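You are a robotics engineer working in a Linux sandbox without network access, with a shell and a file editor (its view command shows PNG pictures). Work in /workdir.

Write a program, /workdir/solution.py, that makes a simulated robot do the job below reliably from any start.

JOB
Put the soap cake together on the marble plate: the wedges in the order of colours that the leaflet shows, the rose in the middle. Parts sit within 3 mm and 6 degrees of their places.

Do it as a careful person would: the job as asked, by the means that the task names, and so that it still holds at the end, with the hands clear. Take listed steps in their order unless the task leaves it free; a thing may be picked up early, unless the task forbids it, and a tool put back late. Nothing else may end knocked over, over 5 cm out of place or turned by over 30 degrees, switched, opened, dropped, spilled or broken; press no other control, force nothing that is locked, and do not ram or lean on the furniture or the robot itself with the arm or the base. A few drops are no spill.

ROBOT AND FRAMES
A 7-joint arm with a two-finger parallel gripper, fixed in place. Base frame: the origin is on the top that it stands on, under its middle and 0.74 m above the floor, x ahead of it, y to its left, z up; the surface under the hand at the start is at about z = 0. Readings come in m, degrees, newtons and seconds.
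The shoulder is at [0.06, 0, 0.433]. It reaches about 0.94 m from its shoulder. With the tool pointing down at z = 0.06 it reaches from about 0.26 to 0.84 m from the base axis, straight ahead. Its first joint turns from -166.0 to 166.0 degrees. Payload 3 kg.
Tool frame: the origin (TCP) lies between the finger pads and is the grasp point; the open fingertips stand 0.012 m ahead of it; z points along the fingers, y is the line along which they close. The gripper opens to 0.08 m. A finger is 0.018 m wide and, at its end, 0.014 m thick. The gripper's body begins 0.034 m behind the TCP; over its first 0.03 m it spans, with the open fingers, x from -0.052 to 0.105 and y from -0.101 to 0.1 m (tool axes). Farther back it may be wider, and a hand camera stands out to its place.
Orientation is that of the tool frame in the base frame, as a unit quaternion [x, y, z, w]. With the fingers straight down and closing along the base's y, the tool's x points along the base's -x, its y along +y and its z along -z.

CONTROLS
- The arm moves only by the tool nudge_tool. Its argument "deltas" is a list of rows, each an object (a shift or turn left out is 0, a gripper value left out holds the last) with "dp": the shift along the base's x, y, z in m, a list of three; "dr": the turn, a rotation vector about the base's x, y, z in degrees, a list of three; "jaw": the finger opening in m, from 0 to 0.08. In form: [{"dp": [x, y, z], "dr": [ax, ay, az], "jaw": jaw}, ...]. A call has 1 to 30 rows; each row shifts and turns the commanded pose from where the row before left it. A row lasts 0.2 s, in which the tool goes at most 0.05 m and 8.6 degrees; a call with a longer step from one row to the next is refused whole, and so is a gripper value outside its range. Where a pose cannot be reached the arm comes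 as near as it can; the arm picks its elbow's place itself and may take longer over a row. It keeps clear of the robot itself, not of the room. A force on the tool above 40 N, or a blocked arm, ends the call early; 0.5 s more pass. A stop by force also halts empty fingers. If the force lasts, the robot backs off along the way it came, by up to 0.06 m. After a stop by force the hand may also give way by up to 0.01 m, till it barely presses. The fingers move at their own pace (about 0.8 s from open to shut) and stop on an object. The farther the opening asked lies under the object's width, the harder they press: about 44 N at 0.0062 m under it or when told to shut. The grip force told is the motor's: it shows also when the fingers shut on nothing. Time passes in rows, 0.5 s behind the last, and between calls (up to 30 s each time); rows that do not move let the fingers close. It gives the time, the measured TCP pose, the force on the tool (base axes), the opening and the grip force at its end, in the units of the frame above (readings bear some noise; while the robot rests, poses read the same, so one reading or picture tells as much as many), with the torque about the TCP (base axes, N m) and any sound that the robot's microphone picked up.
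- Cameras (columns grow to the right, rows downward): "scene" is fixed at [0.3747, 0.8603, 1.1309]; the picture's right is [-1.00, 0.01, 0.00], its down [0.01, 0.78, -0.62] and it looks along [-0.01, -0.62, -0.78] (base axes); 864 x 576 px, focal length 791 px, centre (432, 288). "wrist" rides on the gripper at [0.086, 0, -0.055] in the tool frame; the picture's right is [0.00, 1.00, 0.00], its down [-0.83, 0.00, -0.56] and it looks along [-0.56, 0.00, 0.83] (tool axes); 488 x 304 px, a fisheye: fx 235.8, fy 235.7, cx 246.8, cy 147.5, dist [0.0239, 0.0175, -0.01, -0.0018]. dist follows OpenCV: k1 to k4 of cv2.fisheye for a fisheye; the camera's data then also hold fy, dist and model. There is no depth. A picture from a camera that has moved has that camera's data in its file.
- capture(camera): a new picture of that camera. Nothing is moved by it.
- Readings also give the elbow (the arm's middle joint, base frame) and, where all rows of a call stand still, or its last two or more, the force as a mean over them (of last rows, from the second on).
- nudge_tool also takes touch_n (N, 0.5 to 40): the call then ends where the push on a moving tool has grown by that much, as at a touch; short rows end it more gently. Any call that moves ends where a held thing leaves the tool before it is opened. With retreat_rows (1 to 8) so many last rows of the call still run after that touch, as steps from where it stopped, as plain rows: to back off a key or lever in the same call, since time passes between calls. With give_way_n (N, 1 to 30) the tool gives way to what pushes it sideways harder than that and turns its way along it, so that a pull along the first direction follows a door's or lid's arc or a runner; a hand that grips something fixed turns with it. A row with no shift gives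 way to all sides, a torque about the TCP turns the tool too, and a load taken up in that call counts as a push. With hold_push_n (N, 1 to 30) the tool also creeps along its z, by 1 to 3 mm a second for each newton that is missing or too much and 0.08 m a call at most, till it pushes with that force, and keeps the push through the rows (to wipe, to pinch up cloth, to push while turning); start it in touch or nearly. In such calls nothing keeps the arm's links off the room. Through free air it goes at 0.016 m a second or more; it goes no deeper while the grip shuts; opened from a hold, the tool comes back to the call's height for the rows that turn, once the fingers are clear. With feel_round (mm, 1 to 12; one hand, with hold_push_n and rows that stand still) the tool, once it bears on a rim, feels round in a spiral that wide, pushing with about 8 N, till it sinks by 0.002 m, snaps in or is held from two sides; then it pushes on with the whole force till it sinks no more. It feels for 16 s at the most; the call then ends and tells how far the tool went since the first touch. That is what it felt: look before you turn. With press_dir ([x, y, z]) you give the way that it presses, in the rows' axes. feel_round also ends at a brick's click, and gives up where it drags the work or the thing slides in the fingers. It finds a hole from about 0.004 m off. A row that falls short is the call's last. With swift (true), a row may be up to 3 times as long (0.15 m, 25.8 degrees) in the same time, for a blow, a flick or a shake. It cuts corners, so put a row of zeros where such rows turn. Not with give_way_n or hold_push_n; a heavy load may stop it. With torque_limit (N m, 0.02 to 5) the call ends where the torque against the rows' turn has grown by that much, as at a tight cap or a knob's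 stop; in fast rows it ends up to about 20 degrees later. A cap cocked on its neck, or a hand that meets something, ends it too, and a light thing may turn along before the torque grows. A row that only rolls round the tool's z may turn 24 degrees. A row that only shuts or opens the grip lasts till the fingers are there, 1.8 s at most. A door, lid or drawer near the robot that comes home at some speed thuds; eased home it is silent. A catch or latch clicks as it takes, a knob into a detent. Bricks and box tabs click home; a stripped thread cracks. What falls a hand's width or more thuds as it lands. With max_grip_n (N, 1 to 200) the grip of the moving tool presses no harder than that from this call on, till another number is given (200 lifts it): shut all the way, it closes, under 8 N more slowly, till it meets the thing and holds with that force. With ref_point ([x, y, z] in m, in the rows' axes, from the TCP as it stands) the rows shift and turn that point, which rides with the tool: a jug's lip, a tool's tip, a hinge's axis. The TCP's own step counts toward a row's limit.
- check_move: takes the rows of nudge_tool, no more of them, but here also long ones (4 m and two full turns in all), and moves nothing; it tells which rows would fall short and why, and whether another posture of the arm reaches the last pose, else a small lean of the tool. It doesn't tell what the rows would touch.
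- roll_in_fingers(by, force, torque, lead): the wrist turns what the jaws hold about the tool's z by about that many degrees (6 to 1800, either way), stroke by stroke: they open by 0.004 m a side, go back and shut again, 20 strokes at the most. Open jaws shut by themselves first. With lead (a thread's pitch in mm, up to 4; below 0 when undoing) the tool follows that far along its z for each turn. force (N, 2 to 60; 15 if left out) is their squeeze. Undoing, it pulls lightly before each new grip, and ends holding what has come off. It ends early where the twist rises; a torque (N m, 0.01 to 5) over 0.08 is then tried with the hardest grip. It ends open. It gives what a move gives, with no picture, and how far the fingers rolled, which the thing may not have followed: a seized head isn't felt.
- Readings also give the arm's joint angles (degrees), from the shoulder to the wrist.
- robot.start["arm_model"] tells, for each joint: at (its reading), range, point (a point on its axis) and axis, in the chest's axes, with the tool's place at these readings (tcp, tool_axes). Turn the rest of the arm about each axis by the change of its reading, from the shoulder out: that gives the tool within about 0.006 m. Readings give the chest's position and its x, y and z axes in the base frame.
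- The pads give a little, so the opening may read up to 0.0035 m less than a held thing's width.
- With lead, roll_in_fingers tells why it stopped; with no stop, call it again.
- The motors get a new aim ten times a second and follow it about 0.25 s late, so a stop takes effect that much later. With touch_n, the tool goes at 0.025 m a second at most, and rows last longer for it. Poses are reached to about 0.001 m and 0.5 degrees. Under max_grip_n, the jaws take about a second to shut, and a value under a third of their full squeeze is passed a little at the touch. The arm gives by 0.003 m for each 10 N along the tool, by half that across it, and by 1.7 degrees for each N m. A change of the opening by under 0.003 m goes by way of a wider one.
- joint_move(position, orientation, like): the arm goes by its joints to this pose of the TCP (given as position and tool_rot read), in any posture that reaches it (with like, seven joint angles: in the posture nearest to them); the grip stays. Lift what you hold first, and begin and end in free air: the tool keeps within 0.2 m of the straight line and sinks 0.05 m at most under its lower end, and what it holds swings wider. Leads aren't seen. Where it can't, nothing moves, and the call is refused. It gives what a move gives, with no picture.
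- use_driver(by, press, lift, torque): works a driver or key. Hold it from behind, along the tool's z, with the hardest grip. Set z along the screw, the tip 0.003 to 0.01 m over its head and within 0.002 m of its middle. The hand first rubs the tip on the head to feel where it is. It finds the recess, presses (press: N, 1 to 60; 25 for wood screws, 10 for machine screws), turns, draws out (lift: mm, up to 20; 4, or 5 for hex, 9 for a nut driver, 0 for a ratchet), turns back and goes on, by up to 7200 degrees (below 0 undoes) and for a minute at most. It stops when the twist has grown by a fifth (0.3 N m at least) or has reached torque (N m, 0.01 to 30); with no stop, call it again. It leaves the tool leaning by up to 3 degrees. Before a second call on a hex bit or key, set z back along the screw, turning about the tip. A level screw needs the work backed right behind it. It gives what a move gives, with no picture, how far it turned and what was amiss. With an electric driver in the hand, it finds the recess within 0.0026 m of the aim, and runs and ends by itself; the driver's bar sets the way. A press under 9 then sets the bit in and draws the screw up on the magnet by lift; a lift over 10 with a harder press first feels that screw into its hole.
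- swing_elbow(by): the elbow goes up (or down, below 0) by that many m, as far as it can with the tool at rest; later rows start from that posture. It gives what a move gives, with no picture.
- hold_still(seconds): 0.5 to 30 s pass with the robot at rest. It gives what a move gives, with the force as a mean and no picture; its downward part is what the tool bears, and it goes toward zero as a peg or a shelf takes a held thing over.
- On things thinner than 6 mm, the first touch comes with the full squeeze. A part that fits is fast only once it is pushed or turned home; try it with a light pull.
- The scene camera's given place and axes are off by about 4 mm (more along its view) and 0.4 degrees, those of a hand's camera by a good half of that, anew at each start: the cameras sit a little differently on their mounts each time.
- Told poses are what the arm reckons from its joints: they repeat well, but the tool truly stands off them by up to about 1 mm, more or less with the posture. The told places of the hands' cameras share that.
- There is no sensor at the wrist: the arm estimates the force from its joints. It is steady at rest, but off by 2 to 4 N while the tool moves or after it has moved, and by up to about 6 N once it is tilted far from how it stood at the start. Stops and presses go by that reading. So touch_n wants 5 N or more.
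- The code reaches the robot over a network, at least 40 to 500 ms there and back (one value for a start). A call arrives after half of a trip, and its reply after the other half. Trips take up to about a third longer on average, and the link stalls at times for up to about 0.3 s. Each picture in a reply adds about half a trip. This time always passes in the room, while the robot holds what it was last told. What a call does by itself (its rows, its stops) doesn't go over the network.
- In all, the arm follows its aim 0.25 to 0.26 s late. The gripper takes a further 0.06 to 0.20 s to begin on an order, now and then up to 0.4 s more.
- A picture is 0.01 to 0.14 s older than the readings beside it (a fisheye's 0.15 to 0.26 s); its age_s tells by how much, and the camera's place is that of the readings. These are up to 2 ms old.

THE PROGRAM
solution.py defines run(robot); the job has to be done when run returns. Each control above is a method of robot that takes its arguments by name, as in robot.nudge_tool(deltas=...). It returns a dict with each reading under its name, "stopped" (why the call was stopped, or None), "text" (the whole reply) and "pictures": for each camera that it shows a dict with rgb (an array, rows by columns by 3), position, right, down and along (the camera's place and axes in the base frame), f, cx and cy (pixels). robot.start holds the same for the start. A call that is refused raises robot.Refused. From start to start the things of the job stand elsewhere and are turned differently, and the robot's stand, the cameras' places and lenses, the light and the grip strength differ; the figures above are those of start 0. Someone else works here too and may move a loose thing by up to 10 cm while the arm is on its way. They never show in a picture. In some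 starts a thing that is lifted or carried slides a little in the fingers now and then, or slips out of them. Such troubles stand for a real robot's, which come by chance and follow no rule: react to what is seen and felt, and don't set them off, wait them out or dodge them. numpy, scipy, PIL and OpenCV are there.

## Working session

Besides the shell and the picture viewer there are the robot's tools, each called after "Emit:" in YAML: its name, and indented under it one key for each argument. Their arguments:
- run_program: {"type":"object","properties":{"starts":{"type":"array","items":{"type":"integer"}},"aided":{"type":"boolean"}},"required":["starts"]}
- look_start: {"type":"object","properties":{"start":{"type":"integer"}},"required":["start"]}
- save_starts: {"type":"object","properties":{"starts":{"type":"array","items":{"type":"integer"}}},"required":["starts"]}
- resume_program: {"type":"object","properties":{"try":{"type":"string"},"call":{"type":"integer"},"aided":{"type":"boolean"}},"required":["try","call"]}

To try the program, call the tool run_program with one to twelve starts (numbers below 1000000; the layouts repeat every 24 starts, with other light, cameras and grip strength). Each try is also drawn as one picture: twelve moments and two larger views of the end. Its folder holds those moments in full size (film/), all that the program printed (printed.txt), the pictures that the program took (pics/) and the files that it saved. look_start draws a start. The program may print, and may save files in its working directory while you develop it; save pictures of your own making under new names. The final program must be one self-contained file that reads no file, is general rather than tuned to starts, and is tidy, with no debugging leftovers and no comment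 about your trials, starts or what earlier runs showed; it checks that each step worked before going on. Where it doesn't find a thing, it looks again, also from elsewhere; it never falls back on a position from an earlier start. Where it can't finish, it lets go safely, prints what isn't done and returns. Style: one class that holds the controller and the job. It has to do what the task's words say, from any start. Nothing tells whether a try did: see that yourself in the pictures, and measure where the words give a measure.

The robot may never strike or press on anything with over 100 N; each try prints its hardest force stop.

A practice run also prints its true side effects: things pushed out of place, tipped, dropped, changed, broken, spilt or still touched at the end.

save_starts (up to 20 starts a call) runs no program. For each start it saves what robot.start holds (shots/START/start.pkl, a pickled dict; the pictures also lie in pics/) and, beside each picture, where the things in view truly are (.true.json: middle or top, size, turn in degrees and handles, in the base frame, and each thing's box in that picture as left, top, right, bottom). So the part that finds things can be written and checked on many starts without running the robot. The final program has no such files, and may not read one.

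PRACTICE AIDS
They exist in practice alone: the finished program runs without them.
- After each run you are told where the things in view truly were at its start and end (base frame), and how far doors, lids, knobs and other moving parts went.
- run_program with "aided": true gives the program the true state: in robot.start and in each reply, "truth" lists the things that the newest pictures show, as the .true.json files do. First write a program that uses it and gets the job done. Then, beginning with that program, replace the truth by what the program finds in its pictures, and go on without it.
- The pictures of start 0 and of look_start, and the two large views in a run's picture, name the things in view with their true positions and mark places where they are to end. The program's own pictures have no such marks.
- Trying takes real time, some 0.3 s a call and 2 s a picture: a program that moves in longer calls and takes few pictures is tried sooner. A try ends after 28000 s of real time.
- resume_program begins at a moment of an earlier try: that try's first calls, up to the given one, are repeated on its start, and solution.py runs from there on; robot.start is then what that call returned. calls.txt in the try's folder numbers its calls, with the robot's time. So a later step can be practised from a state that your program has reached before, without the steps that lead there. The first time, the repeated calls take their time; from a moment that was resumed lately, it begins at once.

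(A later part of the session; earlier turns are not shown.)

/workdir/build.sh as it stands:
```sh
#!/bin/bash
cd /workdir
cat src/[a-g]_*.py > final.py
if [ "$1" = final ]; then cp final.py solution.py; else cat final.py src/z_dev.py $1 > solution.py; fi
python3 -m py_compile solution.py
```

```bash
cd /workdir && cat src/c_kin.py src/e_plan.py src/f_move.py
```

```text
    # ------------------------------------------------------------------ the arm's geometry

    def forward(self, joints):
        """For rows of joint angles: the tool's poses, and a point on each joint's axis with its direction."""
        frames = np.tile(np.eye(4), (len(joints), 1, 1))
        points, axes = [], []
        for angles, at, point, axis in zip(joints.T, self.model["at"], self.chest + self.model["point"],
                                           unit(np.array(self.model["axis"]))):
            points.append(frames[:, :3, :3] @ point + frames[:, :3, 3])
            axes.append(frames[:, :3, :3] @ axis)
            frames = frames @ pose(point, np.outer(angles - at, axis)) @ pose(-point)
        turn = Rotation.from_matrix(np.transpose(self.model["tool_axes"])).as_rotvec(degrees=True)
        return frames @ pose(self.chest + self.model["tcp"], turn), np.stack(points, 1), np.stack(axes, 1)

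    def arm_balls(self, joints):
        """Centres and radii of balls that enclose the arm, from the wrist to the upper arm."""
        tools, points, axes = self.forward(joints)
        tip, along, wrist, elbow = tools[:, :3, 3], tools[:, :3, 2], points[:, 4], points[:, 3]
        balls = [(tip - back * along, 0.052) for back in (0.15, 0.20, 0.25)]
        balls += [(carried(tools, np.array([[0.02, -0.055, -0.135]]))[:, 0], 0.04), (wrist, 0.062)]
        balls += [(wrist - back * axes[:, 4] + side * axes[:, 5], 0.055)
                  for back, side in ((0, -0.035), (0, 0.07), (0.06, 0.07), (0.12, 0.065), (0.18, 0.045))]
        balls += [(wrist - back * axes[:, 4], 0.07) for back in (0.24, 0.32)]
        balls += [(elbow, 0.11)] + [(self.shoulder + up * axes[:, 2], 0.09) for up in (0.22, 0.12, 0.0)]
        return np.stack([centre for centre, _ in balls], 1), np.array([radius for _, radius in balls])

    def solve(self, tools, seeds):
        """Joint angles near the seeds that bring the tool to the poses, and which of them get it there."""
        joints = np.array(seeds, float)
        low, high = self.limits[:, 0] + 4, self.limits[:, 1] - 4
        for _ in range(50):
            reached, points, axes = self.forward(joints)
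            miss = np.hstack([tools[:, :3, 3] - reached[:, :3, 3], 0.2 * np.radians(turn_between(reached, tools))])
            if np.abs(miss).max() < 1e-4:
                break
            freedom = np.clip(np.minimum(joints - low, high - joints) / 15, 0.1, 1)[..., None]
            slopes = np.concatenate([np.cross(axes, reached[:, None, :3, 3] - points), 0.2 * axes], 2) * freedom
            normal = np.swapaxes(slopes, 1, 2) @ slopes + 5e-5 * np.eye(6)
            step = np.degrees(freedom * slopes @ np.linalg.solve(normal, miss[..., None]))[..., 0]
            joints = np.clip(joints + step / np.maximum(1, np.abs(step).max(1, keepdims=True) / 20), low, high)
        return joints, np.linalg.norm(miss, axis=1) < 7e-4

    def reach_left(self, tools):
        """How much farther the arm could stretch at each pose of the tool."""
        bent = np.zeros((30, 7))
        bent[:, 3] = np.linspace(self.limits[3, 0], 60, 30)
        frames, points, _ = self.forward(bent)
        length = np.linalg.norm(points[:, 4] - self.shoulder, axis=1).max()
        wrist = (points[0, 4] - frames[0, :3, 3]) @ frames[0, :3, :3]
        shoulder = np.einsum("ni,nij->nj", self.shoulder - tools[:, :3, 3], tools[:, :3, :3])
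        return length - np.hypot(np.hypot(*shoulder[:, :2].T) - np.hypot(*wrist[:2]), shoulder[:, 2] - wrist[2])

    def azimuth(self, poses):
        return np.degrees(np.arctan2(poses[..., 1, 3] - self.shoulder[1], poses[..., 0, 3] - self.shoulder[0]))

    # ------------------------------------------------------------------ keeping clear

    def obstacles(self, *unwanted):
        """What the robot must not touch: points with the room to leave round them, and walls."""
        clouds = [(np.vstack([at_height(circle(radius, 20, (x, y)), z) for z in np.arange(low, high, 0.025)]), 0.008)
                  for x, y, radius, low, high in COLUMNS]
        own = len(clouds[0][0]) + len(clouds[1][0])
        clouds += [(box_points(MOUNT_BOX, 0.015), 0.006)]
        for thing in self.things():
            if thing is not self.held and all(thing is not other for other in unwanted):
                measured, guessed = (0.004, 0.014) if thing is self.leaflet else (0.0005, 0.003)
                clouds.append((carried(thing.pose, self.shapes[thing.kind].cloud), measured if thing.measured else guessed))
        walls, offsets = self.walls()
        return Record(points=np.vstack([points for points, _ in clouds]), own=own, walls=walls, wall_offsets=offsets,
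                      room=np.concatenate([np.full(len(points), room) for points, room in clouds]))

    def walls(self):
        """Inward normals and offsets of the walls that may stand behind the leaflet and at the table's near end."""
        if self.leaflet is None:
            return np.zeros((0, 2)), np.zeros(0)
        along = unit(self.leaflet.pose[:2, 0])
        sides = np.roll(self.table, -1, 0) - self.table
        lengths = (sides @ along) * (np.abs(unit(sides) @ along) > 0.99)
        if np.abs(lengths).max() > 0.3:
            along = unit((sides * lengths[:, None]).sum(0))
        forward = along[::-1] * (1, -1)
        back = min((self.table @ forward).min(), self.leaflet.pose[:2, 3] @ forward - LEAFLET_DEPTH + 0.01)
        along = along * np.sign((self.table @ along).min() + (self.table @ along).max())
        return np.array([forward, along]), np.array([back - 0.01, min((self.table @ along).min(), -0.27) - 0.03])

    def hand_room(self, tools, gaps, obstacles, floor=0.003, load=None):
        """The room that is left round the hand, and round a box that it carries, at each pose of the tool."""
        gaps = np.broadcast_to(gaps, len(tools))
        boxes = list(HAND_BOXES) + ([] if load is None else [load])
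        corners = carried(tools, np.vstack([box_points(box, 1) for box in boxes + finger_boxes(gaps.max())]))
        room = corners[..., 2].min(1) - floor
        room = np.minimum(room, (corners[..., :2] @ obstacles.walls.T - obstacles.wall_offsets).min((1, 2), initial=1))
        which, near = np.nonzero(cdist(tools[:, :3, 3] - 0.05 * tools[:, :3, 2], obstacles.points) < 0.16)
        local = np.einsum("ni,nij->nj", obstacles.points[near] - tools[which, :3, 3], tools[which, :3, :3])
        beside = np.column_stack([local[:, 0], np.abs(local[:, 1]) - gaps[which] / 2, local[:, 2]])
        left = np.full(len(local), 1.0)
        for points, group in ((local, boxes), (beside, finger_boxes(0)[:2])):
            for box in np.array(group):
                left = np.minimum(left, np.maximum(box[:, 0] - points, points - box[:, 1]).max(1))
        np.minimum.at(room, which, left - obstacles.room[near])
        return room

    def arm_room(self, joints, obstacles):
        """The room that is left round the arm in each posture; postures that the robot refused have none."""
        centres, radii = self.arm_balls(joints)
        left = (cdist(centres.reshape(-1, 3), obstacles.points) - obstacles.room).reshape(*centres.shape[:2], -1)
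        left[:, -5:, :obstacles.own] = 1
        walls = (centres[..., :2] @ obstacles.walls.T - obstacles.wall_offsets).min(2, initial=1)
        left = np.minimum(np.minimum(left.min(2), walls), centres[..., 2] - 0.005)
        across = self.forward(joints)[2][:, 1:2]
        for side in (-SHOULDER_SIDE, SHOULDER_SIDE):
            away = np.linalg.norm(centres[:, :-5] - self.shoulder - side * across, axis=-1)
            left[:, :-5] = np.minimum(left[:, :-5], away - SHOULDER_RADIUS)
        refused = cdist(joints, self.refused, "chebyshev").min(1, initial=180)
        return np.minimum((left - radii).min(1), 0.002 * (refused - 10))

    # ------------------------------------------------------------------ planning

    def feasible(self, tools, gaps, costs, obstacles):
        """Yields, cheapest first, a plan for each pose of the tool that can be approached from above."""
        gaps = np.broadcast_to(gaps, len(tools))
        hovers = shifted(tools, -approach(tools))
        left = self.reach_left(tools)
        costs = costs + np.minimum(distance(hovers, self.tool), 0.2) + angle_between(hovers, self.tool) / 600
        costs = costs + 30 * np.maximum(0.010 - left, 0) - 0.3 * self.hovering(hovers)
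        for failure in self.failures:
            costs = costs + 0.6 * ((distance(tools, failure) < 0.025) & (angle_between(failure, tools) < 25))
        order = np.argsort(costs)
        order = order[left[order] > 0.0015]
        for batch in np.array_split(order, [8, *range(40, len(order), 120)]):
            for share in (0, 0.12, 0.25, 0.45, 0.7, 1):
                if len(batch):
                    poses = shifted(tools[batch], -share * approach(tools[batch]))
                    batch = batch[self.hand_room(poses, gaps[batch], obstacles) > 0]
            for few in (batch[i:i + 8] for i in range(0, len(batch), 8)):
                postures, strains = self.postures(tools[few], hovers[few], obstacles)
                for i in np.argsort(costs[few] + strains / 500)[:np.isfinite(strains).sum()]:
                    index = few[i]
                    yield Record(index=index, tool=tools[index], hover=hovers[index], gap=gaps[index], joints=postures[i])

    def hovering(self, hovers):
        return (distance(hovers, self.tool) < 0.02) & (angle_between(hovers, self.tool) < 10)

    def postures(self, tools, hovers, obstacles):
        """For each pose, the best posture to hover in and come down from, and its strain (infinite if there is none)."""
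        seeds = np.array([(*posture, roll) for posture in POSTURES for roll in (-160, -45, 70)] + [self.joints], float)
        count = len(seeds)
        seeds = np.tile(seeds, (len(tools), 1, 1))
        seeds[:, :-1, 0] += self.azimuth(tools)[:, None]
        low, good = self.solve(np.repeat(tools, count, 0), seeds.reshape(-1, 7))
        high, also = self.solve(np.repeat(hovers, count, 0), low)
        good &= also & (np.abs(high - low).max(1) < 50)
        if good.any():
            good[good] = np.minimum(self.arm_room(low[good], obstacles), self.arm_room(high[good], obstacles)) > 0
        slack = np.minimum(np.minimum(low, high) - self.limits[:, 0], self.limits[:, 1] - np.maximum(low, high))
        costs = np.abs(high[:, [2, 4]]).sum(1) + 5 * np.maximum(20 - slack, 0).sum(1) + 0.3 * np.abs(high - self.joints).max(1)
        costs = np.where(good, costs, np.inf).reshape(-1, count)
        return high.reshape(-1, count, 7)[np.arange(len(tools)), costs.argmin(1)], costs.min(1)

    def seat_plans(self, part, in_hand, gap, seats):
        """Plans to set a part that is held in this way into one of the seats."""
        turns = (0,) if part.kind in COLOURS else range(0, 360, 20)
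        seats, turns = grid(seats, turns)
        places = self.seats[seats] @ standing(0, 0, turns)
        tools = self.plate.pose @ places @ np.linalg.inv(in_hand)
        if tilt(tools[0]) > 165:
            for plan in self.feasible(tools, gap, np.zeros(len(tools)), self.obstacles(part, self.plate)):
                plan.seat, plan.place = seats[plan.index], places[plan.index]
                yield plan

    def aside_plans(self, part, in_hand, gap):
        """Plans to set a part that is held in this way down on a fresh, free spot, as upright as it can be."""
        obstacles = self.obstacles(part)
        spots = np.stack(grid(np.arange(-0.8, 0.8, 0.03), np.arange(-0.8, 0.8, 0.03)), 1)
        out = spots - self.shoulder[:2]
        awkward = np.abs(np.linalg.norm(out, axis=1) - 0.5)
        usable = (awkward < 0.2) & (self.on_table(spots) > 0.07)
        spots, out, awkward = spots[usable], out[usable], awkward[usable]
        away = cdist(spots, obstacles.points[:, :2])
        free = away.min(1)
        headroom = np.minimum(away[:, obstacles.points[:, 2] > HOVER_HEIGHT].min(1),
                              (spots @ obstacles.walls.T - obstacles.wall_offsets).min(1))
        costs = 2 * awkward + 8 * np.maximum(0.10 - free, 0) + 3 * np.maximum(0.2 - headroom, 0)
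        costs += cdist(spots, [part.pose[:2, 3], self.plate.pose[:2, 3]]) @ (0.3, 0.4)
        costs += sum(np.linalg.norm(spots - used, axis=1) < 0.08 for used in self.asides)
        best = np.argsort(costs + 9 * (free < 0.055))[:25]
        rests, prices = self.resting_ways(part, in_hand, gap)
        spot, turns, rest = grid(best[free[best] > 0.055], np.arange(0, 360, 30), np.arange(len(rests)))
        if len(spot):
            tools = standing(*spots[spot].T, turns) @ rests[rest] @ np.linalg.inv(in_hand)
            outward = (tools[:, :2, 2] * unit(out[spot])).sum(1)
            for plan in self.feasible(tools, gap, costs[spot] + prices[rest] - 0.5 * outward, obstacles):
                plan.seat, plan.place = None, rests[rest[plan.index]]
                yield plan

    def resting_ways(self, part, in_hand, gap):
        """The poses, with their costs, in which a held part can be left without the hand meeting the table.

        A part that is let go leaning a little falls on its foot.
        """
        form = self.shapes[part.kind]
        hand = np.vstack([box_points(box, 1) for box in list(HAND_BOXES) + finger_boxes(gap)])
        rests, costs = [], []
        for rank, rest in enumerate(form.rests):
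            axis = unit(np.cross((rest @ np.linalg.inv(in_hand))[:3, 2], (0, 0, -1)))
            for lean in range(0, 25 if part.kind in COLOURS and rank == 0 else 9, 4):
                leaning = pose(turn=lean * axis) @ rest
                leaning[2, 3] -= carried(leaning, form.corners)[:, 2].min()
                if carried(leaning @ np.linalg.inv(in_hand), hand)[:, 2].min() > 0.005:
                    rests.append(leaning)
                    costs.append(lean / 20 + tilt(rest) / 20 + 0.4 * rank)
                    break
        return np.array(rests), np.array(costs)

    def grasp_plans(self, part, seats):
        """Plans to take a part so that it can go into one of the seats or, without seats, aside.

        A wedge that can only be pinched by its dollop is first set aside, where a firmer grip may fit.
        Plans that leave a toppled part lying come last.
        """
        grips, gaps, costs, fitting = self.shapes[part.kind].grips
        tools = part.pose @ grips
        firm, toppled = gaps > PINCH_OPENING, tilt(part.pose) > 30
        if seats:
            usable = (tilt(tools) > 160) & fitting & (firm | bool(self.asides))
        else:
            usable = (tilt(tools) > 128) & (np.abs(tools[:, 2, 1]) < 0.3) & (firm | (not toppled))
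        if not usable.any():
            return
        costs = costs + (180 - tilt(tools)) / 100 + 2 * np.abs(tools[:, 2, 1]) + toppled * (180 - tilt(grips)) / 80
        plans = self.feasible(tools[usable], gaps[usable], costs[usable], self.obstacles(part))
        makeshifts = []
        for plan in itertools.islice(plans, 60 if toppled else 150):
            plan.part, plan.for_seat = part, bool(seats)
            held = part, np.linalg.inv(plan.tool) @ part.pose, plan.gap
            onward = next(self.seat_plans(*held, seats) if seats else self.aside_plans(*held), None)
            if onward is not None and tilt(onward.place) < 30:
                yield plan
            elif onward is not None and toppled:
                makeshifts.append(plan)
        yield from makeshifts

    def grasp_plan(self, parts, seats=None):
        """The best plan to take the nearest of the parts that can be taken."""
        parts = sorted(parts, key=lambda part: distance(part.pose, self.tool))
        return next(filter(None, (self.routed(self.grasp_plans(part, seats)) for part in parts)), None)

    def routed(self, plans):
        """The first of the best plans to whose beginning the arm finds a way, with the stops on that way."""
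        for plan in itertools.islice(plans, 6):
            plan.stops = [self.joints] if self.hovering(plan.hover) else self.route(plan.joints)
            if plan.stops:
                return plan
        return None

    def route(self, goal):
        """Postures that lead from the present one to the goal, straight by the joints and clear of everything.

        Ways are grown at random, mostly upwards, from both ends until two of them can be joined.
        """
        ends = np.array([self.joints, goal])
        tools = self.forward(ends)[0]
        obstacles = self.obstacles()
        load = None
        if self.held is not None:
            corners = carried(self.held.in_hand, self.shapes[self.held.kind].corners)
            load = np.column_stack([corners.min(0), corners.max(0)])

        def room(joints):
            hand = self.hand_room(self.forward(joints)[0], self.gap, obstacles, CLUTTER_HEIGHT, load)
            return np.minimum(hand, self.arm_room(joints, obstacles))

        needed = np.minimum(room(ends) - 0.003, 0.012)

        def clear(first, last):
            path = np.linspace(first, last, int(np.abs(last - first).max() / 2.5) + 2)
            away = cdist(self.forward(path)[0][:, :3, 3], tools[:, :3, 3])
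            wanted = np.minimum((needed + 0.05 * away).min(1), 0.012)
            return all((room(path[some]) > wanted[some]).all() for some in (slice(1, None, 6), slice(None)))

        if clear(*ends):
            return list(ends)
        trees = [[ends[0]]], [[ends[1]]]
        for attempt in range(300):
            own, other = trees[attempt % 2], trees[1 - attempt % 2]
            way = own[0 if attempt < 20 else self.random.integers(len(own))]
            rise = min(0.05 + 0.008 * attempt, 0.2) * self.random.normal((0, 0, 0.8), 0.6 * (attempt % 8 > 1))
            tool = shifted(self.forward(way[-1][None])[0], rise)
            tool[:, 2, 3] = np.minimum(tool[:, 2, 3], 0.55)
            stop = self.solve(tool, way[-1:])[0][0]
            if stop[3] < max(way[-1][3] + 1, 160) and clear(way[-1], stop):
                own.append(way + [stop])
                for rest in sorted(other, key=lambda rest: np.linalg.norm(rest[-1] - stop))[:3]:
                    if clear(stop, rest[-1]):
                        return (own[-1] + rest[::-1])[::-1 if attempt % 2 else 1]
        return None

    # ------------------------------------------------------------------ moving

    def call(self, control, **arguments):
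        """Calls a control that moves the robot, and notices if the held part is lost on the way."""
        self.inspected = False
        reply = self.note(control(**arguments))
        if self.held is not None and (self.gap < 0.012 or "left the tool" in (reply["stopped"] or "")):
            self.forget(self.held)
            self.held = None
            raise Trouble("the part slipped out of the fingers")
        return reply

    def rows_to(self, target, step):
        shift, turn = target[:3, 3] - self.tool[:3, 3], turn_between(self.tool, target)
        count = int(max(np.linalg.norm(shift) / step, np.linalg.norm(turn) / 6)) + 1
        return [{"dp": (shift / count).tolist(), "dr": (turn / count).tolist()}] * count

    def move(self, target, touch=None, step=0.02):
        """Moves the tool straight to a pose and lets it settle. Returns False if something stopped it."""
        rows = self.rows_to(target, step) + [{"dp": [0, 0, 0]}] * 3
        guard = {"touch_n": touch} if touch else {}
        return not any(self.call(self.robot.nudge_tool, deltas=rows[i:i + 30], **guard)["stopped"]
                       for i in range(0, len(rows), 30))

    def set_jaws(self, gap):
        self.call(self.robot.nudge_tool, deltas=[{"jaw": float(np.clip(gap, 0, 0.08))}], max_grip_n=GRIP_FORCE)

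    def travel(self, stops):
        """Takes the arm along a route."""
        for first, last in zip(stops, stops[1:]):
            count = int(np.ceil((np.abs(last - first) / (45, 35, 45, 45, 60, 60, 120)).max() - 0.01))
            for joints in np.linspace(first, last, count + 1)[1:]:
                self.take_posture(joints)
        self.move(self.tool)

    def take_posture(self, joints, splits=2):
        """Goes to a posture by the joints; a step that the robot refuses is split into smaller ones."""
        tool = self.forward(joints[None])[0][0]
        try:
            reply = self.call(self.robot.joint_move, position=tool[:3, 3].tolist(), like=joints.tolist(),
                              orientation=Rotation.from_matrix(tool[:3, :3]).as_quat().tolist())
        except self.robot.Refused:
            if not splits:
                self.refused = np.vstack([self.refused, joints])
                raise Trouble("the robot found no way to a posture") from None
            for between in np.linspace(self.joints, joints, 4)[1:]:
                self.take_posture(between, splits - 1)
            return
        if reply["stopped"] or np.abs(self.joints - joints).max() > 20:
            raise Trouble("the arm did not go the planned way")

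    def view_from(self, spot, height, turns=(0, 45, -45, 90, -90, 135, -135, 180)):
        """Takes the hand over a spot, pointing down, at the first of the turns that it can have there."""
        at = pose((*spot[:2], height))
        hovers = at @ standing(0, 0, self.azimuth(at) + np.array(turns, float)) @ pose(turn=(180, 0, 0))
        obstacles = self.obstacles()
        free = self.hand_room(hovers, self.gap, obstacles) > 0.015
        for joints, strain, clear in zip(*self.postures(hovers, hovers, obstacles), free):
            stops = np.isfinite(strain) and clear and self.route(joints)
            if stops:
                self.travel(stops)
                return True
        return False

    def rise(self):
        """Draws the hand back above the clutter, if it is lower."""
        way = approach(self.tool)
        share = (HOVER_HEIGHT + 0.035 - self.tool[2, 3]) / HOVER_HEIGHT
        if share > 0.1:
            self.move(shifted(self.tool, -share * way))
```

```bash
cd /workdir && sed -n 1,250p src/d_see.py
```

```text
    # ------------------------------------------------------------------ seeing

    def look(self, camera):
        """Takes a picture and prepares it: tints, and a depth map of the robot's own parts in it."""
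        picture = self.robot.capture(camera=camera)["pictures"][camera]
        rgb = picture["rgb"].astype(np.float32)
        green = (rgb[..., 1] > 1.08 * rgb[..., 0] + 2) & (rgb[..., 1] > 1.08 * rgb[..., 2] + 2)
        if green.mean() > 0.05 or camera not in self.table_colour:
            self.table_colour[camera] = np.median(rgb[green] if green.any() else rgb.reshape(-1, 3), 0)
        view = Record(rgb=rgb, maps=tint_maps(rgb, self.table_colour[camera]), mount=self.mounts[camera],
                      told=self.tool if camera == "wrist" else told_pose(picture), distortion=picture.get("dist"),
                      focal=np.array([picture["f"], picture.get("fy", picture["f"])]),
                      centre=np.array([picture["cx"], picture["cy"]]), close=camera == "wrist", layers={})
        view.rays = pixel_rays(view)
        depths = np.zeros(rgb.shape[:2], np.float32)
        depths[3:-3, 3:-3] = 9.0
        if view.distortion is not None:
            rows, columns = np.indices(depths.shape)
            depths[np.hypot(columns - view.centre[0], rows - view.centre[1]) > 1.07 * picture["f"]] = 0
        fingers = [carried(self.tool, box_points(box, 1)) for box in finger_boxes(self.gap)]
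        view.depths = np.minimum(cover(view, depths, self.robot_pieces(camera)), depth_map(view, fingers))
        return view

    def robot_pieces(self, camera):
        """The robot as convex pieces that may hide something from a camera."""
        pieces = [carried(self.tool, box_points(box, 0.03)) for box in HAND_BOXES[:None if camera == "scene" else 1]]
        (x0, x1), (y0, y1), heights = MOUNT_BOX
        xs, ys = np.linspace(x0, x1, 7), np.linspace(y0, y1, 7)
        pieces += [np.stack(grid(xs[i:i + 2], ys[j:j + 2], heights), 1) for i in range(6) for j in range(6)]
        pieces += [np.vstack([at_height(circle(radius, 12, (x, y)), z) for z in (low, high)])
                   for x, y, radius, low, high in COLUMNS]
        if camera == "scene":
            centres, radii = self.arm_balls(self.joints[None])
            ball = unit(box_points(((-1, 1),) * 3, 1))
            pieces += [centre + 1.1 * radius * ball for centre, radius in zip(centres[0], radii)]
        return pieces

    def things(self):
        return [thing for thing in [self.leaflet, self.plate] + self.parts if thing is not None]

    def depths_without(self, view, *unwanted):
        """The depth map of the robot and of the known things, but for some of them."""
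        depths = view.depths
        for thing in self.things():
            if all(thing is not other for other in unwanted):
                key = thing.pose.tobytes()
                if key not in view.layers:
                    view.layers[key] = depth_map(view, [carried(thing.pose, s.corners) for s in self.shapes[thing.kind].solids])
                depths = np.minimum(depths, view.layers[key])
        return depths

    def depths_before(self, view, thing):
        """The depth map of what may hide a thing's colours. The plate's are all but the table's: no part hides them."""
        return self.depths_without(view, thing, *(self.parts if thing.kind == "plate" else ()))

    def likeness(self, view, depths, kind, poses):
        """How well the picture's colours bear out a thing at each pose (-1 to 1), and its share in sight."""
        form = self.shapes[kind]
        points = carried(poses, form.points)
        rays = camera_pose(view)[:3, 3] - points
        away = np.linalg.norm(rays, axis=-1)
        weights = np.maximum((rays * (form.areas @ np.swapaxes(poses[:, :3, :3], 1, 2))).sum(-1), 0) / away ** 3
        pixels = project(view, points)
        own, white = look_up(view.maps[kind], pixels), look_up(view.maps["white"], pixels)
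        if kind == "rose":
            white = look_up(view.maps["grey"], pixels)
        fits = np.where(form.paints == "cream", white + 0.5 * own, np.minimum(own + 0.5 * white, 1))
        seen = weights * (look_up(depths, pixels) > away)
        return (seen * (2 * fits - 1)).sum(1) / weights.sum(1).mean(), seen.sum(1) / weights.sum(1)

    def edges_seen(self, view, depths, thing, reach):
        """A thing's visible edges: points, how their pixels move with them, and the picture's offsets."""
        points, tangents, first, second, crease = self.shapes[thing.kind].edges
        turn = thing.pose[:3, :3]
        points = carried(thing.pose, points)
        rays = unit(camera_pose(view)[:3, 3] - points) @ turn
        facing = (rays * first).sum(1), (rays * second).sum(1)
        shown = (facing[0] * facing[1] < 0) | (crease & (np.minimum(*facing) > 0.25))
        shown &= in_sight(view, depths, points) & (np.abs((rays * tangents).sum(1)) < 0.97)
        points, tangents = points[shown], tangents[shown] @ turn.T
        if not len(points):
            return points, points, np.zeros(0), np.zeros(0)
        pixels = project(view, points)
        moves = (project(view, points[:, None] + 1e-5 * np.eye(3)) - pixels[:, None]) / 1e-5
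        normals = unit(np.einsum("nij,ni->nj", moves, tangents))[:, ::-1] * (1, -1)
        offsets, strength = edge_offsets(view.rgb, pixels, normals, reach)
        return points, np.einsum("nij,nj->ni", moves, normals), offsets, np.clip((strength - 3) / 6, 0, 1)

    def adjust(self, views, thing, leeway, mount_leeway=None, reaches=(4, 3, 2, 1.5, 1.5)):
        """Fits a thing's pose, and with mount_leeway the camera's too, to the edges in the views.

        The leeway of a held part is in the tool's axes. Returns the share of the edges in sight
        that the pictures bear out.
        """
        depths = [self.depths_without(view, thing) for view in views]
        if thing.kind not in ("plate", "leaflet"):
            crown = [carried(thing.pose, self.shapes[thing.kind].solids[1].corners)]
            depths = [np.minimum(depth, depth_map(view, crown)) for view, depth in zip(views, depths)]
        axes = self.tool[:3, :3] if thing is self.held else np.eye(3)
        axes = block_diag(axes, axes, np.eye(6))
        stiffness = axes @ np.diag(np.concatenate([leeway, mount_leeway or FIXED]) ** -2.0) @ axes.T
        total, support = np.zeros(12), 0.0
        for reach in reaches:
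            rows = []
            for view, depth in zip(views, depths):
                points, slopes, offsets, trust = self.edges_seen(view, depth, thing, reach)
                camera = camera_pose(view)
                rows.append(np.column_stack([slopes, np.cross(points - thing.pose[:3, 3], slopes),
                                             -slopes @ camera[:3, :3],
                                             -np.cross(points - camera[:3, 3], slopes) @ camera[:3, :3], offsets, trust]))
            rows = np.vstack(rows)
            if len(rows) < 15:
                return 0.0
            slopes, offsets, trust = rows[:, :12], rows[:, 12], rows[:, 13]
            step, misses = np.zeros(12), offsets
            for scale in (reach, reach / 2, reach / 3, reach / 4):
                weighted = slopes.T * trust / (1 + (misses / scale) ** 2) ** 2 / 0.25
                step = np.linalg.solve(weighted @ slopes + stiffness, weighted @ offsets - stiffness @ total)
                misses = offsets - slopes @ step
            total += step
            moved = pose(turn=np.degrees(step[3:6])) @ thing.pose
            moved[:3, 3] = thing.pose[:3, 3] + step[:3]
            thing.pose = moved
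            if mount_leeway:
                views[0].mount.pose = views[0].mount.pose @ pose(step[6:9], np.degrees(step[9:]))
            support = float(np.mean(trust * (np.abs(misses) < 0.8)))
        return support

    def best_fit(self, view, depths, thing, poses, leeway, tries=1, apart=0.02):
        """Gives the thing the best of the poses, fitted finely, and returns how good that is (1 at best).

        Several tries begin at poses that lie some way apart.
        """
        scores, _ = self.likeness(view, depths, thing.kind, poses)
        marks = carried(poses, at_height(circle(self.shapes[thing.kind].radius, 4), 0.025))
        found = []
        for _ in range(min(tries, len(poses))):
            best = np.argmax(scores)
            thing.pose = poses[best]
            support = self.adjust([view], thing, leeway)
            (colours,), (share,) = self.likeness(view, depths, thing.kind, thing.pose[None])
            found.append(((colours / max(share, 0.45) + support) / 2, thing.pose))
            scores = np.where(np.linalg.norm(marks - marks[best], axis=-1).max(1) < apart, -9, scores)
        quality, thing.pose = max(found, key=lambda entry: entry[0])
        return quality

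    def fit_at(self, view, thing, spot, may_lie=False):
        """Fits a thing near a spot, on the table or on the plate: upright, or else toppled if it may lie."""
        form = self.shapes[thing.kind]
        depths = self.depths_before(view, thing)
        shifts = np.arange(-3, 4) * 0.004
        eye = camera_pose(view)[:3, 3]
        raised = thing.kind != "plate" and self.over_plate(spot, 0.03)
        found = []
        for rest in form.rests:
            upright = tilt(rest) < 1
            turns = np.arange(0, 360, 15) if thing.kind in COLOURS or not upright else [heading(thing.pose)]
            for z in (0.0, 0.02, 0.04, 0.06) if raised else (0.0,):
                x, y = spot + (eye[:2] - spot) * z / (eye[2] - 0.03)
                poses = standing(*grid(x + shifts, y + shifts, turns), z) @ rest
                leeway = LOOSE if z else self.settled(thing.kind, poses[0])[1]
                quality = self.best_fit(view, depths, thing, poses, leeway, min(2, len(turns)))
                found.append((quality - (0 if upright else 0.05), thing.pose))
            quality, thing.pose = max(found, key=lambda entry: entry[0])
            if quality > 0.72 or not may_lie:
                break
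        return quality

    def over_plate(self, spot, margin=0.0):
        return self.plate is not None and np.linalg.norm(spot[:2] - self.plate.pose[:2, 3]) < 0.096 + margin

    def settled(self, kind, at):
        """The pose at rest on the table that a pose is close to, if any, and the leeway for a fit from there."""
        rests = self.shapes[kind].rests
        rest = rests[np.argmax(rests[:, 2, :3] @ at[2, :3])]
        up = at[:3, :3] @ rest[2, :3]
        if up[2] < 0.97 or abs(at[2, 3] - rest[2, 3]) > 0.01:
            return at, LOOSE
        lying = pose(turn=Rotation.align_vectors([(0, 0, 1)], [up])[0].as_rotvec(degrees=True)) @ at
        lying[:3, 3] = (*at[:2, 3], rest[2, 3])
        return lying, RESTING if kind in COLOURS or tilt(rest) > 1 else ROUND

    def likely_spots(self, view, kind, count):
        """Spots where the picture has an unexplained patch of a thing's colour and size, best first."""
        centre, span = (self.tool[:2, 3], WRIST_RANGE) if view.close else (self.shoulder[:2], 1.0)
        cell = 0.004
        axis = np.arange(-span, span, cell)
        spots = np.stack(np.meshgrid(centre[0] + axis, centre[1] + axis, indexing="ij"), -1)
        height = {"plate": 0.01, "rose": 0.06}.get(kind, 0.028)
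        points = np.dstack([spots, np.full(spots.shape[:2], height)])
        seen = in_sight(view, self.depths_without(view, *(self.parts if kind == "plate" else ())), points)
        patch = (look_up(view.maps[kind], project(view, points)) * seen).astype(np.float32)
        radius = self.shapes[kind].radius / cell
        score = cv2.GaussianBlur(patch, (0, 0), 0.55 * radius) - 0.7 * cv2.GaussianBlur(patch, (0, 0), 1.1 * radius)
        score[~self.in_range(view, points) | (np.linalg.norm(spots - self.shoulder[:2], axis=-1) > 1.0)] = 0
        score[self.on_table(spots) < (0.08 if kind == "plate" else 0.01)] = 0
        low, high = np.transpose(MOUNT_BOX[:2])
        score[((spots > low) & (spots < high)).all(-1)] = 0
        found = []
        while len(found) < count and score.max() > 0.1:
            found.append(spots[np.unravel_index(np.argmax(score), score.shape)])
            score[np.linalg.norm(spots - found[-1], axis=-1) < 1.3 * radius * cell] = 0
        return found

    @staticmethod
    def in_range(view, points):
        return np.linalg.norm(points - camera_pose(view)[:3, 3], axis=-1) < (WRIST_RANGE if view.close else 9)

    def find_table(self, view):
        """Adds what the picture shows of the table top, which is known as the convex hull of its green."""
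        axis = np.arange(-1.2, 1.2, 0.01)
        spots = np.stack(np.meshgrid(axis, axis), -1)
        points = np.dstack([spots, 0 * spots[..., 0]])
        green = (look_up(view.maps["table"], project(view, points)) > 0.7) & self.in_range(view, points)
        green &= in_sight(view, view.depths, points)
        green = cv2.morphologyEx(green.astype(np.uint8), cv2.MORPH_OPEN, np.ones((3, 3), np.uint8))
        count, labels, stats, _ = cv2.connectedComponentsWithStats(cv2.dilate(green, np.ones((25, 25), np.uint8)))
        seen = [] if self.table is None else [self.table]
        if count > 1:
            seen.append(spots[labels * green == 1 + np.argmax(stats[1:, cv2.CC_STAT_AREA])])
        if not seen:
            raise Trouble("the table is not in view")
        self.table = cv2.convexHull(np.vstack(seen).astype(np.float32))[:, 0].astype(float)

    def on_table(self, spots):
        """How far inside the table top the spots lie."""
        inward = unit(np.roll(self.table, -1, 0) - self.table)[:, ::-1] * (-1, 1)
        return (spots @ inward.T - (self.table * inward).sum(1)).min(-1)

    def leaflet_likeness(self, view, poses):
        """How well the picture bears out the leaflet at each pose: its paper, its print, the table before it."""
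        paper = [(u, v) for u in (-0.2, -0.1, 0.0, 0.1, 0.2) for v in (0.012, 0.145)]
        paper += [(u, 0.284) for u in (0.0, 0.1, 0.19)] + [(u, 0.013) for u in (-0.15, -0.05, 0.05)]
        printed = np.vstack([circle(0.024, 8, PLAN_VIEW), circle(0.018, 5, FINISHED_VIEW)])
        before = [(u, -0.018, 0) for u in np.linspace(-0.2, 0.2, 9)]
        ink = sum(view.maps[tint] for tint in COLOURS + ("rose",))
        score = 1.0
        for points, image in ((on_leaflet(paper), view.maps["grey"]), (on_leaflet(printed), ink - view.maps["black"]),
                              (np.array(before), view.maps["table"])):
            points = carried(poses, points)
            seen = in_sight(view, view.depths, points)
            values = look_up(cv2.GaussianBlur(image, (0, 0), 2), project(view, points))
            score = score * (values * seen).sum(1) / np.maximum(seen.sum(1), 0.7 * seen.shape[1])
        return score

    def find_leaflet(self, view):
        """Finds the leaflet, unless it still stands where it stood."""
        known = self.leaflet
        if known is not None:
```

```bash
cd /workdir && sed -n 251,490p src/d_see.py; cat drop.py drops2.py
```

```text
            stood = known.pose
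            support = self.adjust([view], known, (0.001,) * 6, reaches=(3, 2))
            known.pose = stood
            if support > 0.4:
                return
        axis = np.arange(-1.1, 1.1, 0.02)
        spots = np.stack(grid(axis, axis), 1)
        spots = spots[self.on_table(spots) > 0]
        index, yaws = grid(np.arange(len(spots)), np.arange(0, 360, 7.5))
        poses = standing(*spots[index].T, yaws)
        poses = poses[((camera_pose(view)[:3, 3] - poses[:, :3, 3]) * poses[:, :3, 1]).sum(1) < 0.3]
        scores = self.leaflet_likeness(view, poses)
        nudges = standing(*grid(np.arange(-4, 5) * 0.005, np.arange(-3, 4) * 0.004, np.arange(-3, 4) * 1.5))
        leaflet = self.leaflet = Record(kind="leaflet", pose=None, measured=False, view=view)
        found = []
        for _ in range(12):
            rough = poses[np.argmax(scores)]
            scores[distance(poses, rough) < 0.04] = 0
            leaflet.pose = (rough @ nudges)[np.argmax(self.leaflet_likeness(view, rough @ nudges))]
            support = self.adjust([view], leaflet, LEANING, reaches=WIDE_SEARCH)
            found.append((support * self.leaflet_likeness(view, leaflet.pose[None])[0], leaflet.pose))
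        quality, leaflet.pose = max(found, key=lambda entry: entry[0])
        if quality < 0.28 or known is not None and known.measured and distance(known.pose, leaflet.pose) < 0.015:
            self.leaflet = known
        else:
            self.plate_measured = False

    def read_leaflet(self, view):
        """Reads the ring of colours (anticlockwise from above) and the order of the steps, if they are clear."""
        depths = self.depths_without(view, self.leaflet)

        def inks(patches):
            points = carried(self.leaflet.pose, on_leaflet(patches))
            seen = in_sight(view, depths, points).mean(1) > 0.9
            return np.log(np.median(blend(view.rgb, project(view, points)), 1) + 6) * seen[:, None]

        shifts = np.stack(grid(np.arange(-8, 9) * 0.001, np.arange(-8, 9) * 0.001), 1)
        patch = np.vstack([circle(0.003, 6), circle(0.006, 10)])
        redness = inks(PLAN_VIEW + shifts[:, None] + patch) @ (1, -1, 0)
        centre = PLAN_VIEW + shifts[redness >= 0.95 * redness.max() - 0.02].mean(0)
        radii, angles = grid((0.017, 0.02, 0.023, 0.034), (-10, -4, 4, 10))
        angles = np.radians(angles + np.arange(0, 360, 45)[:, None])
        sectors = centre + radii[:, None] * np.stack([np.cos(angles), np.sin(angles)], -1)
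        self.ring = self.ring or name_colours(inks(sectors))
        icons = [inks(icon + shifts[:, None] + patch) for icon in STEP_ICONS]
        self.steps = self.steps or name_colours(np.array([icon[np.argmin(icon.min(1))] for icon in icons]))

    def rib_turn(self, views):
        """By how much the plate's bright ribs are turned from where they should be; None if they do not show."""
        turns = np.arange(-22.5, 22.5, 0.25)
        radii, angles = grid(np.arange(0.032, 0.075, 0.002), np.arange(22.5, 360, 45))
        angles = np.radians(angles + turns[:, None])
        out, side = (np.stack([np.cos(angles + a), np.sin(angles + a), 0 * angles], -1) for a in (0, np.pi / 2))
        lines = [carried(self.plate.pose, radii[:, None] * out + shift * side + (0, 0, RIB_TOP - 0.0005))
                 for shift in (0, 0.003, -0.003)]
        ridge, share = 0, 0
        for view in views:
            depths = self.depths_without(view, self.plate)
            seen = in_sight(view, depths, lines[1]) & in_sight(view, depths, lines[2])
            crest, left, right = (blend(np.log(view.rgb.mean(2) + 6), project(view, line)) for line in lines)
            ridge = ridge + (np.clip(crest - (left + right) / 2, -0.3, 0.3) * seen).mean(1) / len(views)
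            share = share + seen.mean(1) / len(views)
        ridge = sum(np.roll(ridge, step) for step in (-2, -1, 0, 1, 2)) / 5
        best = np.argmax(ridge)
        return turns[best] if share[best] > 0.2 and ridge[best] - np.median(ridge) > 0.03 * share[best] else None

    # ------------------------------------------------------------------ keeping track of things

    def follow(self, view, thing):
        """Fits a known thing anew where it was. Returns False if the picture shows that it is gone."""
        was = thing.pose
        depths = self.depths_before(view, thing)
        (colours,), (share,) = self.likeness(view, depths, thing.kind, was[None])
        thing.in_view = False
        if share < 0.3 or not self.in_range(view, was[:3, 3]):
            return True
        if thing is not self.plate and thing.seat is not None:
            return colours / share > -0.5 or not self.is_sharp(view, thing)
        start, leeway = self.settled(thing.kind, was)
        shifts = np.arange(-3, 4) * (0.002 if thing.measured else 0.004)
        x, y, turns = grid(shifts, shifts, (0,) if leeway is ROUND else (0, -6, 6, -12, 12))
        poses = standing(x + was[0, 3], y + was[1, 3], turns) @ shifted(start, was[:3, 3] * (-1, -1, 0))
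        quality = self.best_fit(view, depths, thing, poses, leeway)
        if quality < 0.7:
            near = thing.pose
            if thing is self.plate:
                anew = self.best_fit(view, depths, thing, start[None], leeway)
            else:
                anew = self.fit_at(view, thing, self.middle(thing.kind, was)[:2], view.close or tilt(was) > 20)
            quality, thing.pose = max((quality, near), (anew, thing.pose), key=lambda entry: entry[0])
        thing.in_view = bool(quality > (0.55 if view.close else 0.45))
        sharp = self.is_sharp(view, thing)
        if thing.in_view and (sharp or not thing.measured or distance(was, thing.pose) > 0.012):
            thing.measured = sharp
        else:
            thing.pose = was
        return thing.in_view or share < 0.6 and colours / share > -0.5

    def is_sharp(self, view, thing):
        """Whether a picture is taken from near enough to measure a thing in it."""
        return bool(view.close and distance(camera_pose(view), thing.pose) < 0.26)

    def middle(self, kind, at):
        return carried(at, self.shapes[kind].middle[None])[..., 0, :]

    def follow_plate(self, view):
        """Brings the plate up to date, and with it the parts that sit in it."""
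        plate = self.plate
        was = np.eye(4) if plate is None else plate.pose
        if plate is None or not self.follow(view, plate):
            self.plate, found = None, []
            parts, self.parts = self.parts, [part for part in self.parts if part.seat is None]
            for spot in self.likely_spots(view, "plate", 3):
                guess = Record(kind="plate", pose=was, measured=False, in_view=True)
                found.append((self.fit_at(view, guess, spot), guess))
            quality, guess = max(found, key=lambda entry: entry[0], default=(0, None))
            self.plate, self.parts = guess if quality > 0.6 else plate, parts
        if self.plate is not None:
            turn = self.rib_turn([view]) if self.plate.in_view and self.is_sharp(view, self.plate) else None
            if distance(was, self.plate.pose) > 0.004 or abs(turn or 0) > 5:
                self.plate_measured = False
            self.carry_seated()
            if self.plate.in_view and not view.close:
                self.overview = view

    def carry_seated(self):
        for part in self.parts:
            if part.seat is not None:
                part.pose = self.plate.pose @ self.seats[part.seat]

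    def find_parts(self, view, kinds):
        """Adds parts that the picture shows and that are not known to be there, the clearest first."""
        guesses = []
        for kind in kinds:
            may_lie = kind in self.lost and kind in self.missing()
            for spot in self.likely_spots(view, kind, 4):
                guess = Record(kind=kind, pose=np.eye(4), seat=None, measured=False, in_view=True)
                guesses.append((self.fit_at(view, guess, spot, may_lie), guess))
        for quality, guess in sorted(guesses, key=lambda entry: -entry[0]):
            middle = self.middle(guess.kind, guess.pose)
            taken = [self.middle(part.kind, part.pose) for part in self.parts] + ([] if view.close else self.phantoms)
            if quality < (0.65 if view.close else 0.52) or any(np.linalg.norm(middle - t) < 0.035 for t in taken):
                continue
            same = [part for part in self.parts if part.kind == guess.kind]
            if len(same) >= COUNTS[guess.kind]:
                stale = [part for part in same if not part.in_view and part.seat is None and part is not self.held]
                if not stale or quality < 0.72:
                    continue
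                self.forget(min(stale, key=lambda part: distance(part.pose, guess.pose)))
            self.parts.append(guess)

    def forget(self, gone):
        self.parts = [part for part in self.parts if part is not gone]
        self.lost.add(gone.kind)

    def missing(self):
        return [kind for kind, count in COUNTS.items() if sum(part.kind == kind for part in self.parts) < count]

    def update(self, view):
        """Brings all that is known of the table and the things on it up to date with a picture."""
        self.find_table(view)
        if not view.close:
            self.find_leaflet(view)
        if self.leaflet is not None and (self.ring is None or self.steps is None):
            self.read_leaflet(view)
        self.follow_plate(view)
        eye = camera_pose(view)
        for part in sorted(self.parts, key=lambda part: distance(part.pose, eye)):
            if part is not self.held and not self.follow(view, part):
                self.forget(part)
                if view.close and not part.measured:
                    self.phantoms.append(self.middle(part.kind, part.pose))
        self.find_parts(view, list(COUNTS) if view.close else self.missing())
        for part in self.parts:
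            if part.in_view and part.seat is None and part is not self.held and self.is_sharp(view, part):
                self.check_seat(view, part, 0.05)

    def check_seat(self, view, part, trust):
        """Decides whether a part sits in the seat next to it: no other pose may fit better by more than trust."""
        if self.plate is None:
            return False
        places = self.plate.pose @ self.seats
        seat = int(np.argmin(distance(places[:8], part.pose))) if part.kind in COLOURS else 8
        place, was = places[seat], part.pose
        if distance(place, was) > 0.015:
            return False
        depths = self.depths_without(view, part)
        seated = self.best_fit(view, depths, part, place[None], SEATED)
        raised = shifted(place, (0, 0, 0.004)) @ pose(turn=[(9, 0, 0), (-9, 0, 0), (0, 9, 0), (0, -9, 0)])
        others = [(self.best_fit(view, depths, part, start[None], LOOSE), part.pose)
                  for start in [was, shifted(place, (0, 0, 0.008)), *raised]]
        others = [(quality, at) for quality, at in others
                  if distance(at, place) > 0.003 or (angle_between(at, place) if seat < 8 else tilt(at)) > 6]
        quality, part.pose = max(others, key=lambda entry: entry[0], default=(-1, was))
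        part.seat, part.verdict = None, (seated, quality)
        if seated > max(quality - trust, 0.45 - trust):
            part.seat, part.pose = seat, place
        return part.seat is not None

    def fit_held(self, view):
        """Finds how the held part sits in the fingers; it may have slid, swung or twisted between them."""
        part = self.held
        depths = self.depths_without(view, part)
        was = part.pose
        steps = np.arange(-6, 7) * 0.004
        x, z, swing = grid(steps, steps, np.arange(-40, 41, 8))
        slides = self.tool @ pose(np.stack([x, 0 * x, z], 1), np.outer(swing, (0, 1, 0))) @ part.in_hand
        twists = self.tool @ pose(turn=np.outer(np.arange(-24, 25, 6), part.in_hand[:3, 2])) @ part.in_hand
        found = [(self.best_fit(view, depths, part, was[None], FIXED) + 0.03, was)]
        for poses, leeway, tries, price in ((was[None], SLIDING, 1, 0), (twists, LOOSE, 5, 0.1),
                                            (slides[np.abs(swing) < 10], SLIDING, 6, 0.03),
                                            (slides, SLIDING, 4, 0.06), (slides, LOOSE, 3, 0.14)):
            found.append((self.best_fit(view, depths, part, poses, leeway, tries, 0.002 + 0.003 * (len(poses) > 9)) - price, part.pose))
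            if max(quality for quality, _ in found) > 0.78:
                break
        quality, part.pose = max(found, key=lambda entry: entry[0])
        part.in_view, part.fits = quality > 0.45, [q for q, _ in found]
        if not part.in_view:
            part.pose = was
        part.in_hand = np.linalg.inv(self.tool) @ part.pose

    def survey(self):
        """Looks over the table with the scene camera."""
        view = self.look("scene")
        self.update(view)
        self.inspected = False

    def inspect(self):
        """Looks closely, with the wrist camera, and returns the view."""
        view = self.look("wrist")
        if self.held is not None:
            self.fit_held(view)
        self.update(view)
        self.inspected = True
        return view

# ---- dev only: forced drops
Dev0 = Dev
class Dev(Dev0):
    done = ()
    def let_fall(s, why):
        print(f"FORCED [{s.robot.n}] {why} {s.held.kind}")
        s.robot.nudge_tool(deltas=[{'jaw': 0.08}]); s.robot.hold_still(seconds=1.0)
    def notice(s):
        s.call(s.robot.nudge_tool, deltas=[{'jaw': 0.0}], max_grip_n=15)
    def due(s, when):
        n = 9 - len(s.left_to_do()); d = SCHEDULE.get(n)
        if d and d[0] == when and n not in s.done:
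            s.done += (n,); return d
    def pick(s, plan):
        super().pick(plan)
        if plan.for_seat and (d := s.due('tip')):
            back = s.tool; spot = s.shoulder[:2] + unit(s.tool[:2, 3] - s.shoulder[:2]) * np.clip(np.linalg.norm(s.tool[:2, 3] - s.shoulder[:2]), .4, .65)
            to = s.tool @ pose(turn=d[1]); to[2, 3] += 0.02
            s.move(to); s.let_fall(d); s.move(back); s.notice()
    def insert(s, plan):
        if d := s.due('over'):
            s.move(shifted(plan.hover, s.plate.pose[:3, :3] @ s.seats[plan.seat][:3, :3] @ d[1])); s.let_fall(d); s.notice()
        super().insert(plan)
    def step(s):
        if s.ring and s.steps and 9 - len(s.left_to_do()) >= STOP_AT: s.verified = True; s.left_to_do = lambda: []; return
        super().step()
SCHEDULE = {0: ('tip', (0, -55, 0)), 1: ('tip', (70, 0, 0)), 4: ('over', (-0.01, 0.035, 0)), 6: ('over', (-0.03, 0.03, 0)), 8: ('tip', (0, 60, 0))}
STOP_AT = 10
Dev1 = Dev
class Dev(Dev1):
    def read_leaflet(s, view):
        if view.close: super().read_leaflet(view); print(f"   READ [{s.robot.n}]", s.ring, s.steps)
```

```bash
cd /workdir && ./build.sh && echo ok
```

```text
ok
```

Emit:
run_program:
  starts: [25,24]
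  aided: true

```text
start 25: the program ran to its end; ended at 526 s after 302 calls; force stops 0; side effects: none; picture: runs/022_start25/film.png
truly, at the start (base frame, m): marble plate middle [0.542, 0.135, 0.012], turned -4.0 degrees; pink soap wedge middle [0.587, -0.048, 0.029], turned -172.0 degrees; purple soap wedge middle [0.233, 0.244, 0.029], turned 124.0 degrees; yellow soap wedge middle [0.57, -0.151, 0.029], turned -96.0 degrees; black soap wedge middle [0.44, -0.115, 0.029], turned 32.0 degrees; pink soap wedge middle [0.352, 0.045, 0.029], turned 166.0 degrees; purple soap wedge middle [0.776, 0.267, 0.029], turned 88.0 degrees; yellow soap wedge middle [0.738, 0.124, 0.029], turned 16.0 degrees; black soap wedge middle [0.908, 0.061, 0.029], turned -89.0 degrees; soap rose middle [0.255, -0.007, 0.036], turned -126.0 degrees; soap cake leaflet middle [0.507, 0.367, 0.133], turned 1.0 degrees
truly, at the end (base frame, m): marble plate middle [0.542, 0.135, 0.012], turned -4.0 degrees; pink soap wedge middle [0.537, 0.083, 0.045], turned -95.0 degrees; purple soap wedge middle [0.575, 0.095, 0.045], turned -50.0 degrees; yellow soap wedge middle [0.49, 0.139, 0.045], turned 175.0 degrees; black soap wedge middle [0.581, 0.169, 0.045], turned 41.0 degrees; pink soap wedge middle [0.546, 0.187, 0.045], turned 85.0 degrees; purple soap wedge middle [0.508, 0.174, 0.045], turned 130.0 degrees; yellow soap wedge middle [0.594, 0.13, 0.045], turned -4.0 degrees; black soap wedge middle [0.502, 0.101, 0.045], turned -140.0 degrees; soap rose middle [0.541, 0.135, 0.052], turned -125.0 degrees; soap cake leaflet middle [0.507, 0.367, 0.133], turned 1.0 degrees
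Looking again: the rose part is no longer where it was.
The cake is put together.
END [] cpu 83 mount [ 85.7   0.6 -55. ]

start 24: the program ran to its end; ended at 728 s after 321 calls; force stops 0; side effects: none; picture: runs/022_start24/film.png
truly, at the start (base frame, m): marble plate middle [0.397, 0.016, 0.012], turned -135.0 degrees; pink soap wedge middle [0.181, 0.058, 0.029], turned 64.0 degrees; purple soap wedge middle [0.57, 0.097, 0.029], turned -139.0 degrees; yellow soap wedge middle [0.292, 0.192, 0.029], turned 123.0 degrees; black soap wedge middle [0.676, 0.275, 0.029], turned -78.0 degrees; pink soap wedge middle [0.478, 0.152, 0.029], turned 134.0 degrees; purple soap wedge middle [0.168, -0.177, 0.029], turned 58.0 degrees; yellow soap wedge middle [0.768, 0.063, 0.029], turned -96.0 degrees; black soap wedge middle [0.271, -0.226, 0.029], turned 153.0 degrees; soap rose middle [0.43, 0.297, 0.036], turned 18.0 degrees; soap cake leaflet middle [0.555, -0.139, 0.133], turned -133.0 degrees
truly, at the end (base frame, m): marble plate middle [0.397, 0.016, 0.012], turned -135.0 degrees; pink soap wedge middle [0.434, -0.021, 0.045], turned -45.0 degrees; purple soap wedge middle [0.449, 0.016, 0.045], turned 0.0 degrees; yellow soap wedge middle [0.434, 0.053, 0.045], turned 45.0 degrees; black soap wedge middle [0.397, -0.036, 0.045], turned -90.0 degrees; pink soap wedge middle [0.36, 0.052, 0.045], turned 135.0 degrees; purple soap wedge middle [0.344, 0.017, 0.045], turned -180.0 degrees; yellow soap wedge middle [0.36, -0.02, 0.045], turned -135.0 degrees; black soap wedge middle [0.396, 0.068, 0.045], turned 90.0 degrees; soap rose middle [0.397, 0.017, 0.052], turned 23.0 degrees; soap cake leaflet middle [0.555, -0.139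, 0.133], turned -133.0 degrees
The cake is put together.
END [] cpu 95 mount [ 86.2  -1.4 -56.8]
```

```bash
cd /workdir && ./build.sh "drop.py drops2.py" && echo ok
```

```text
ok
```

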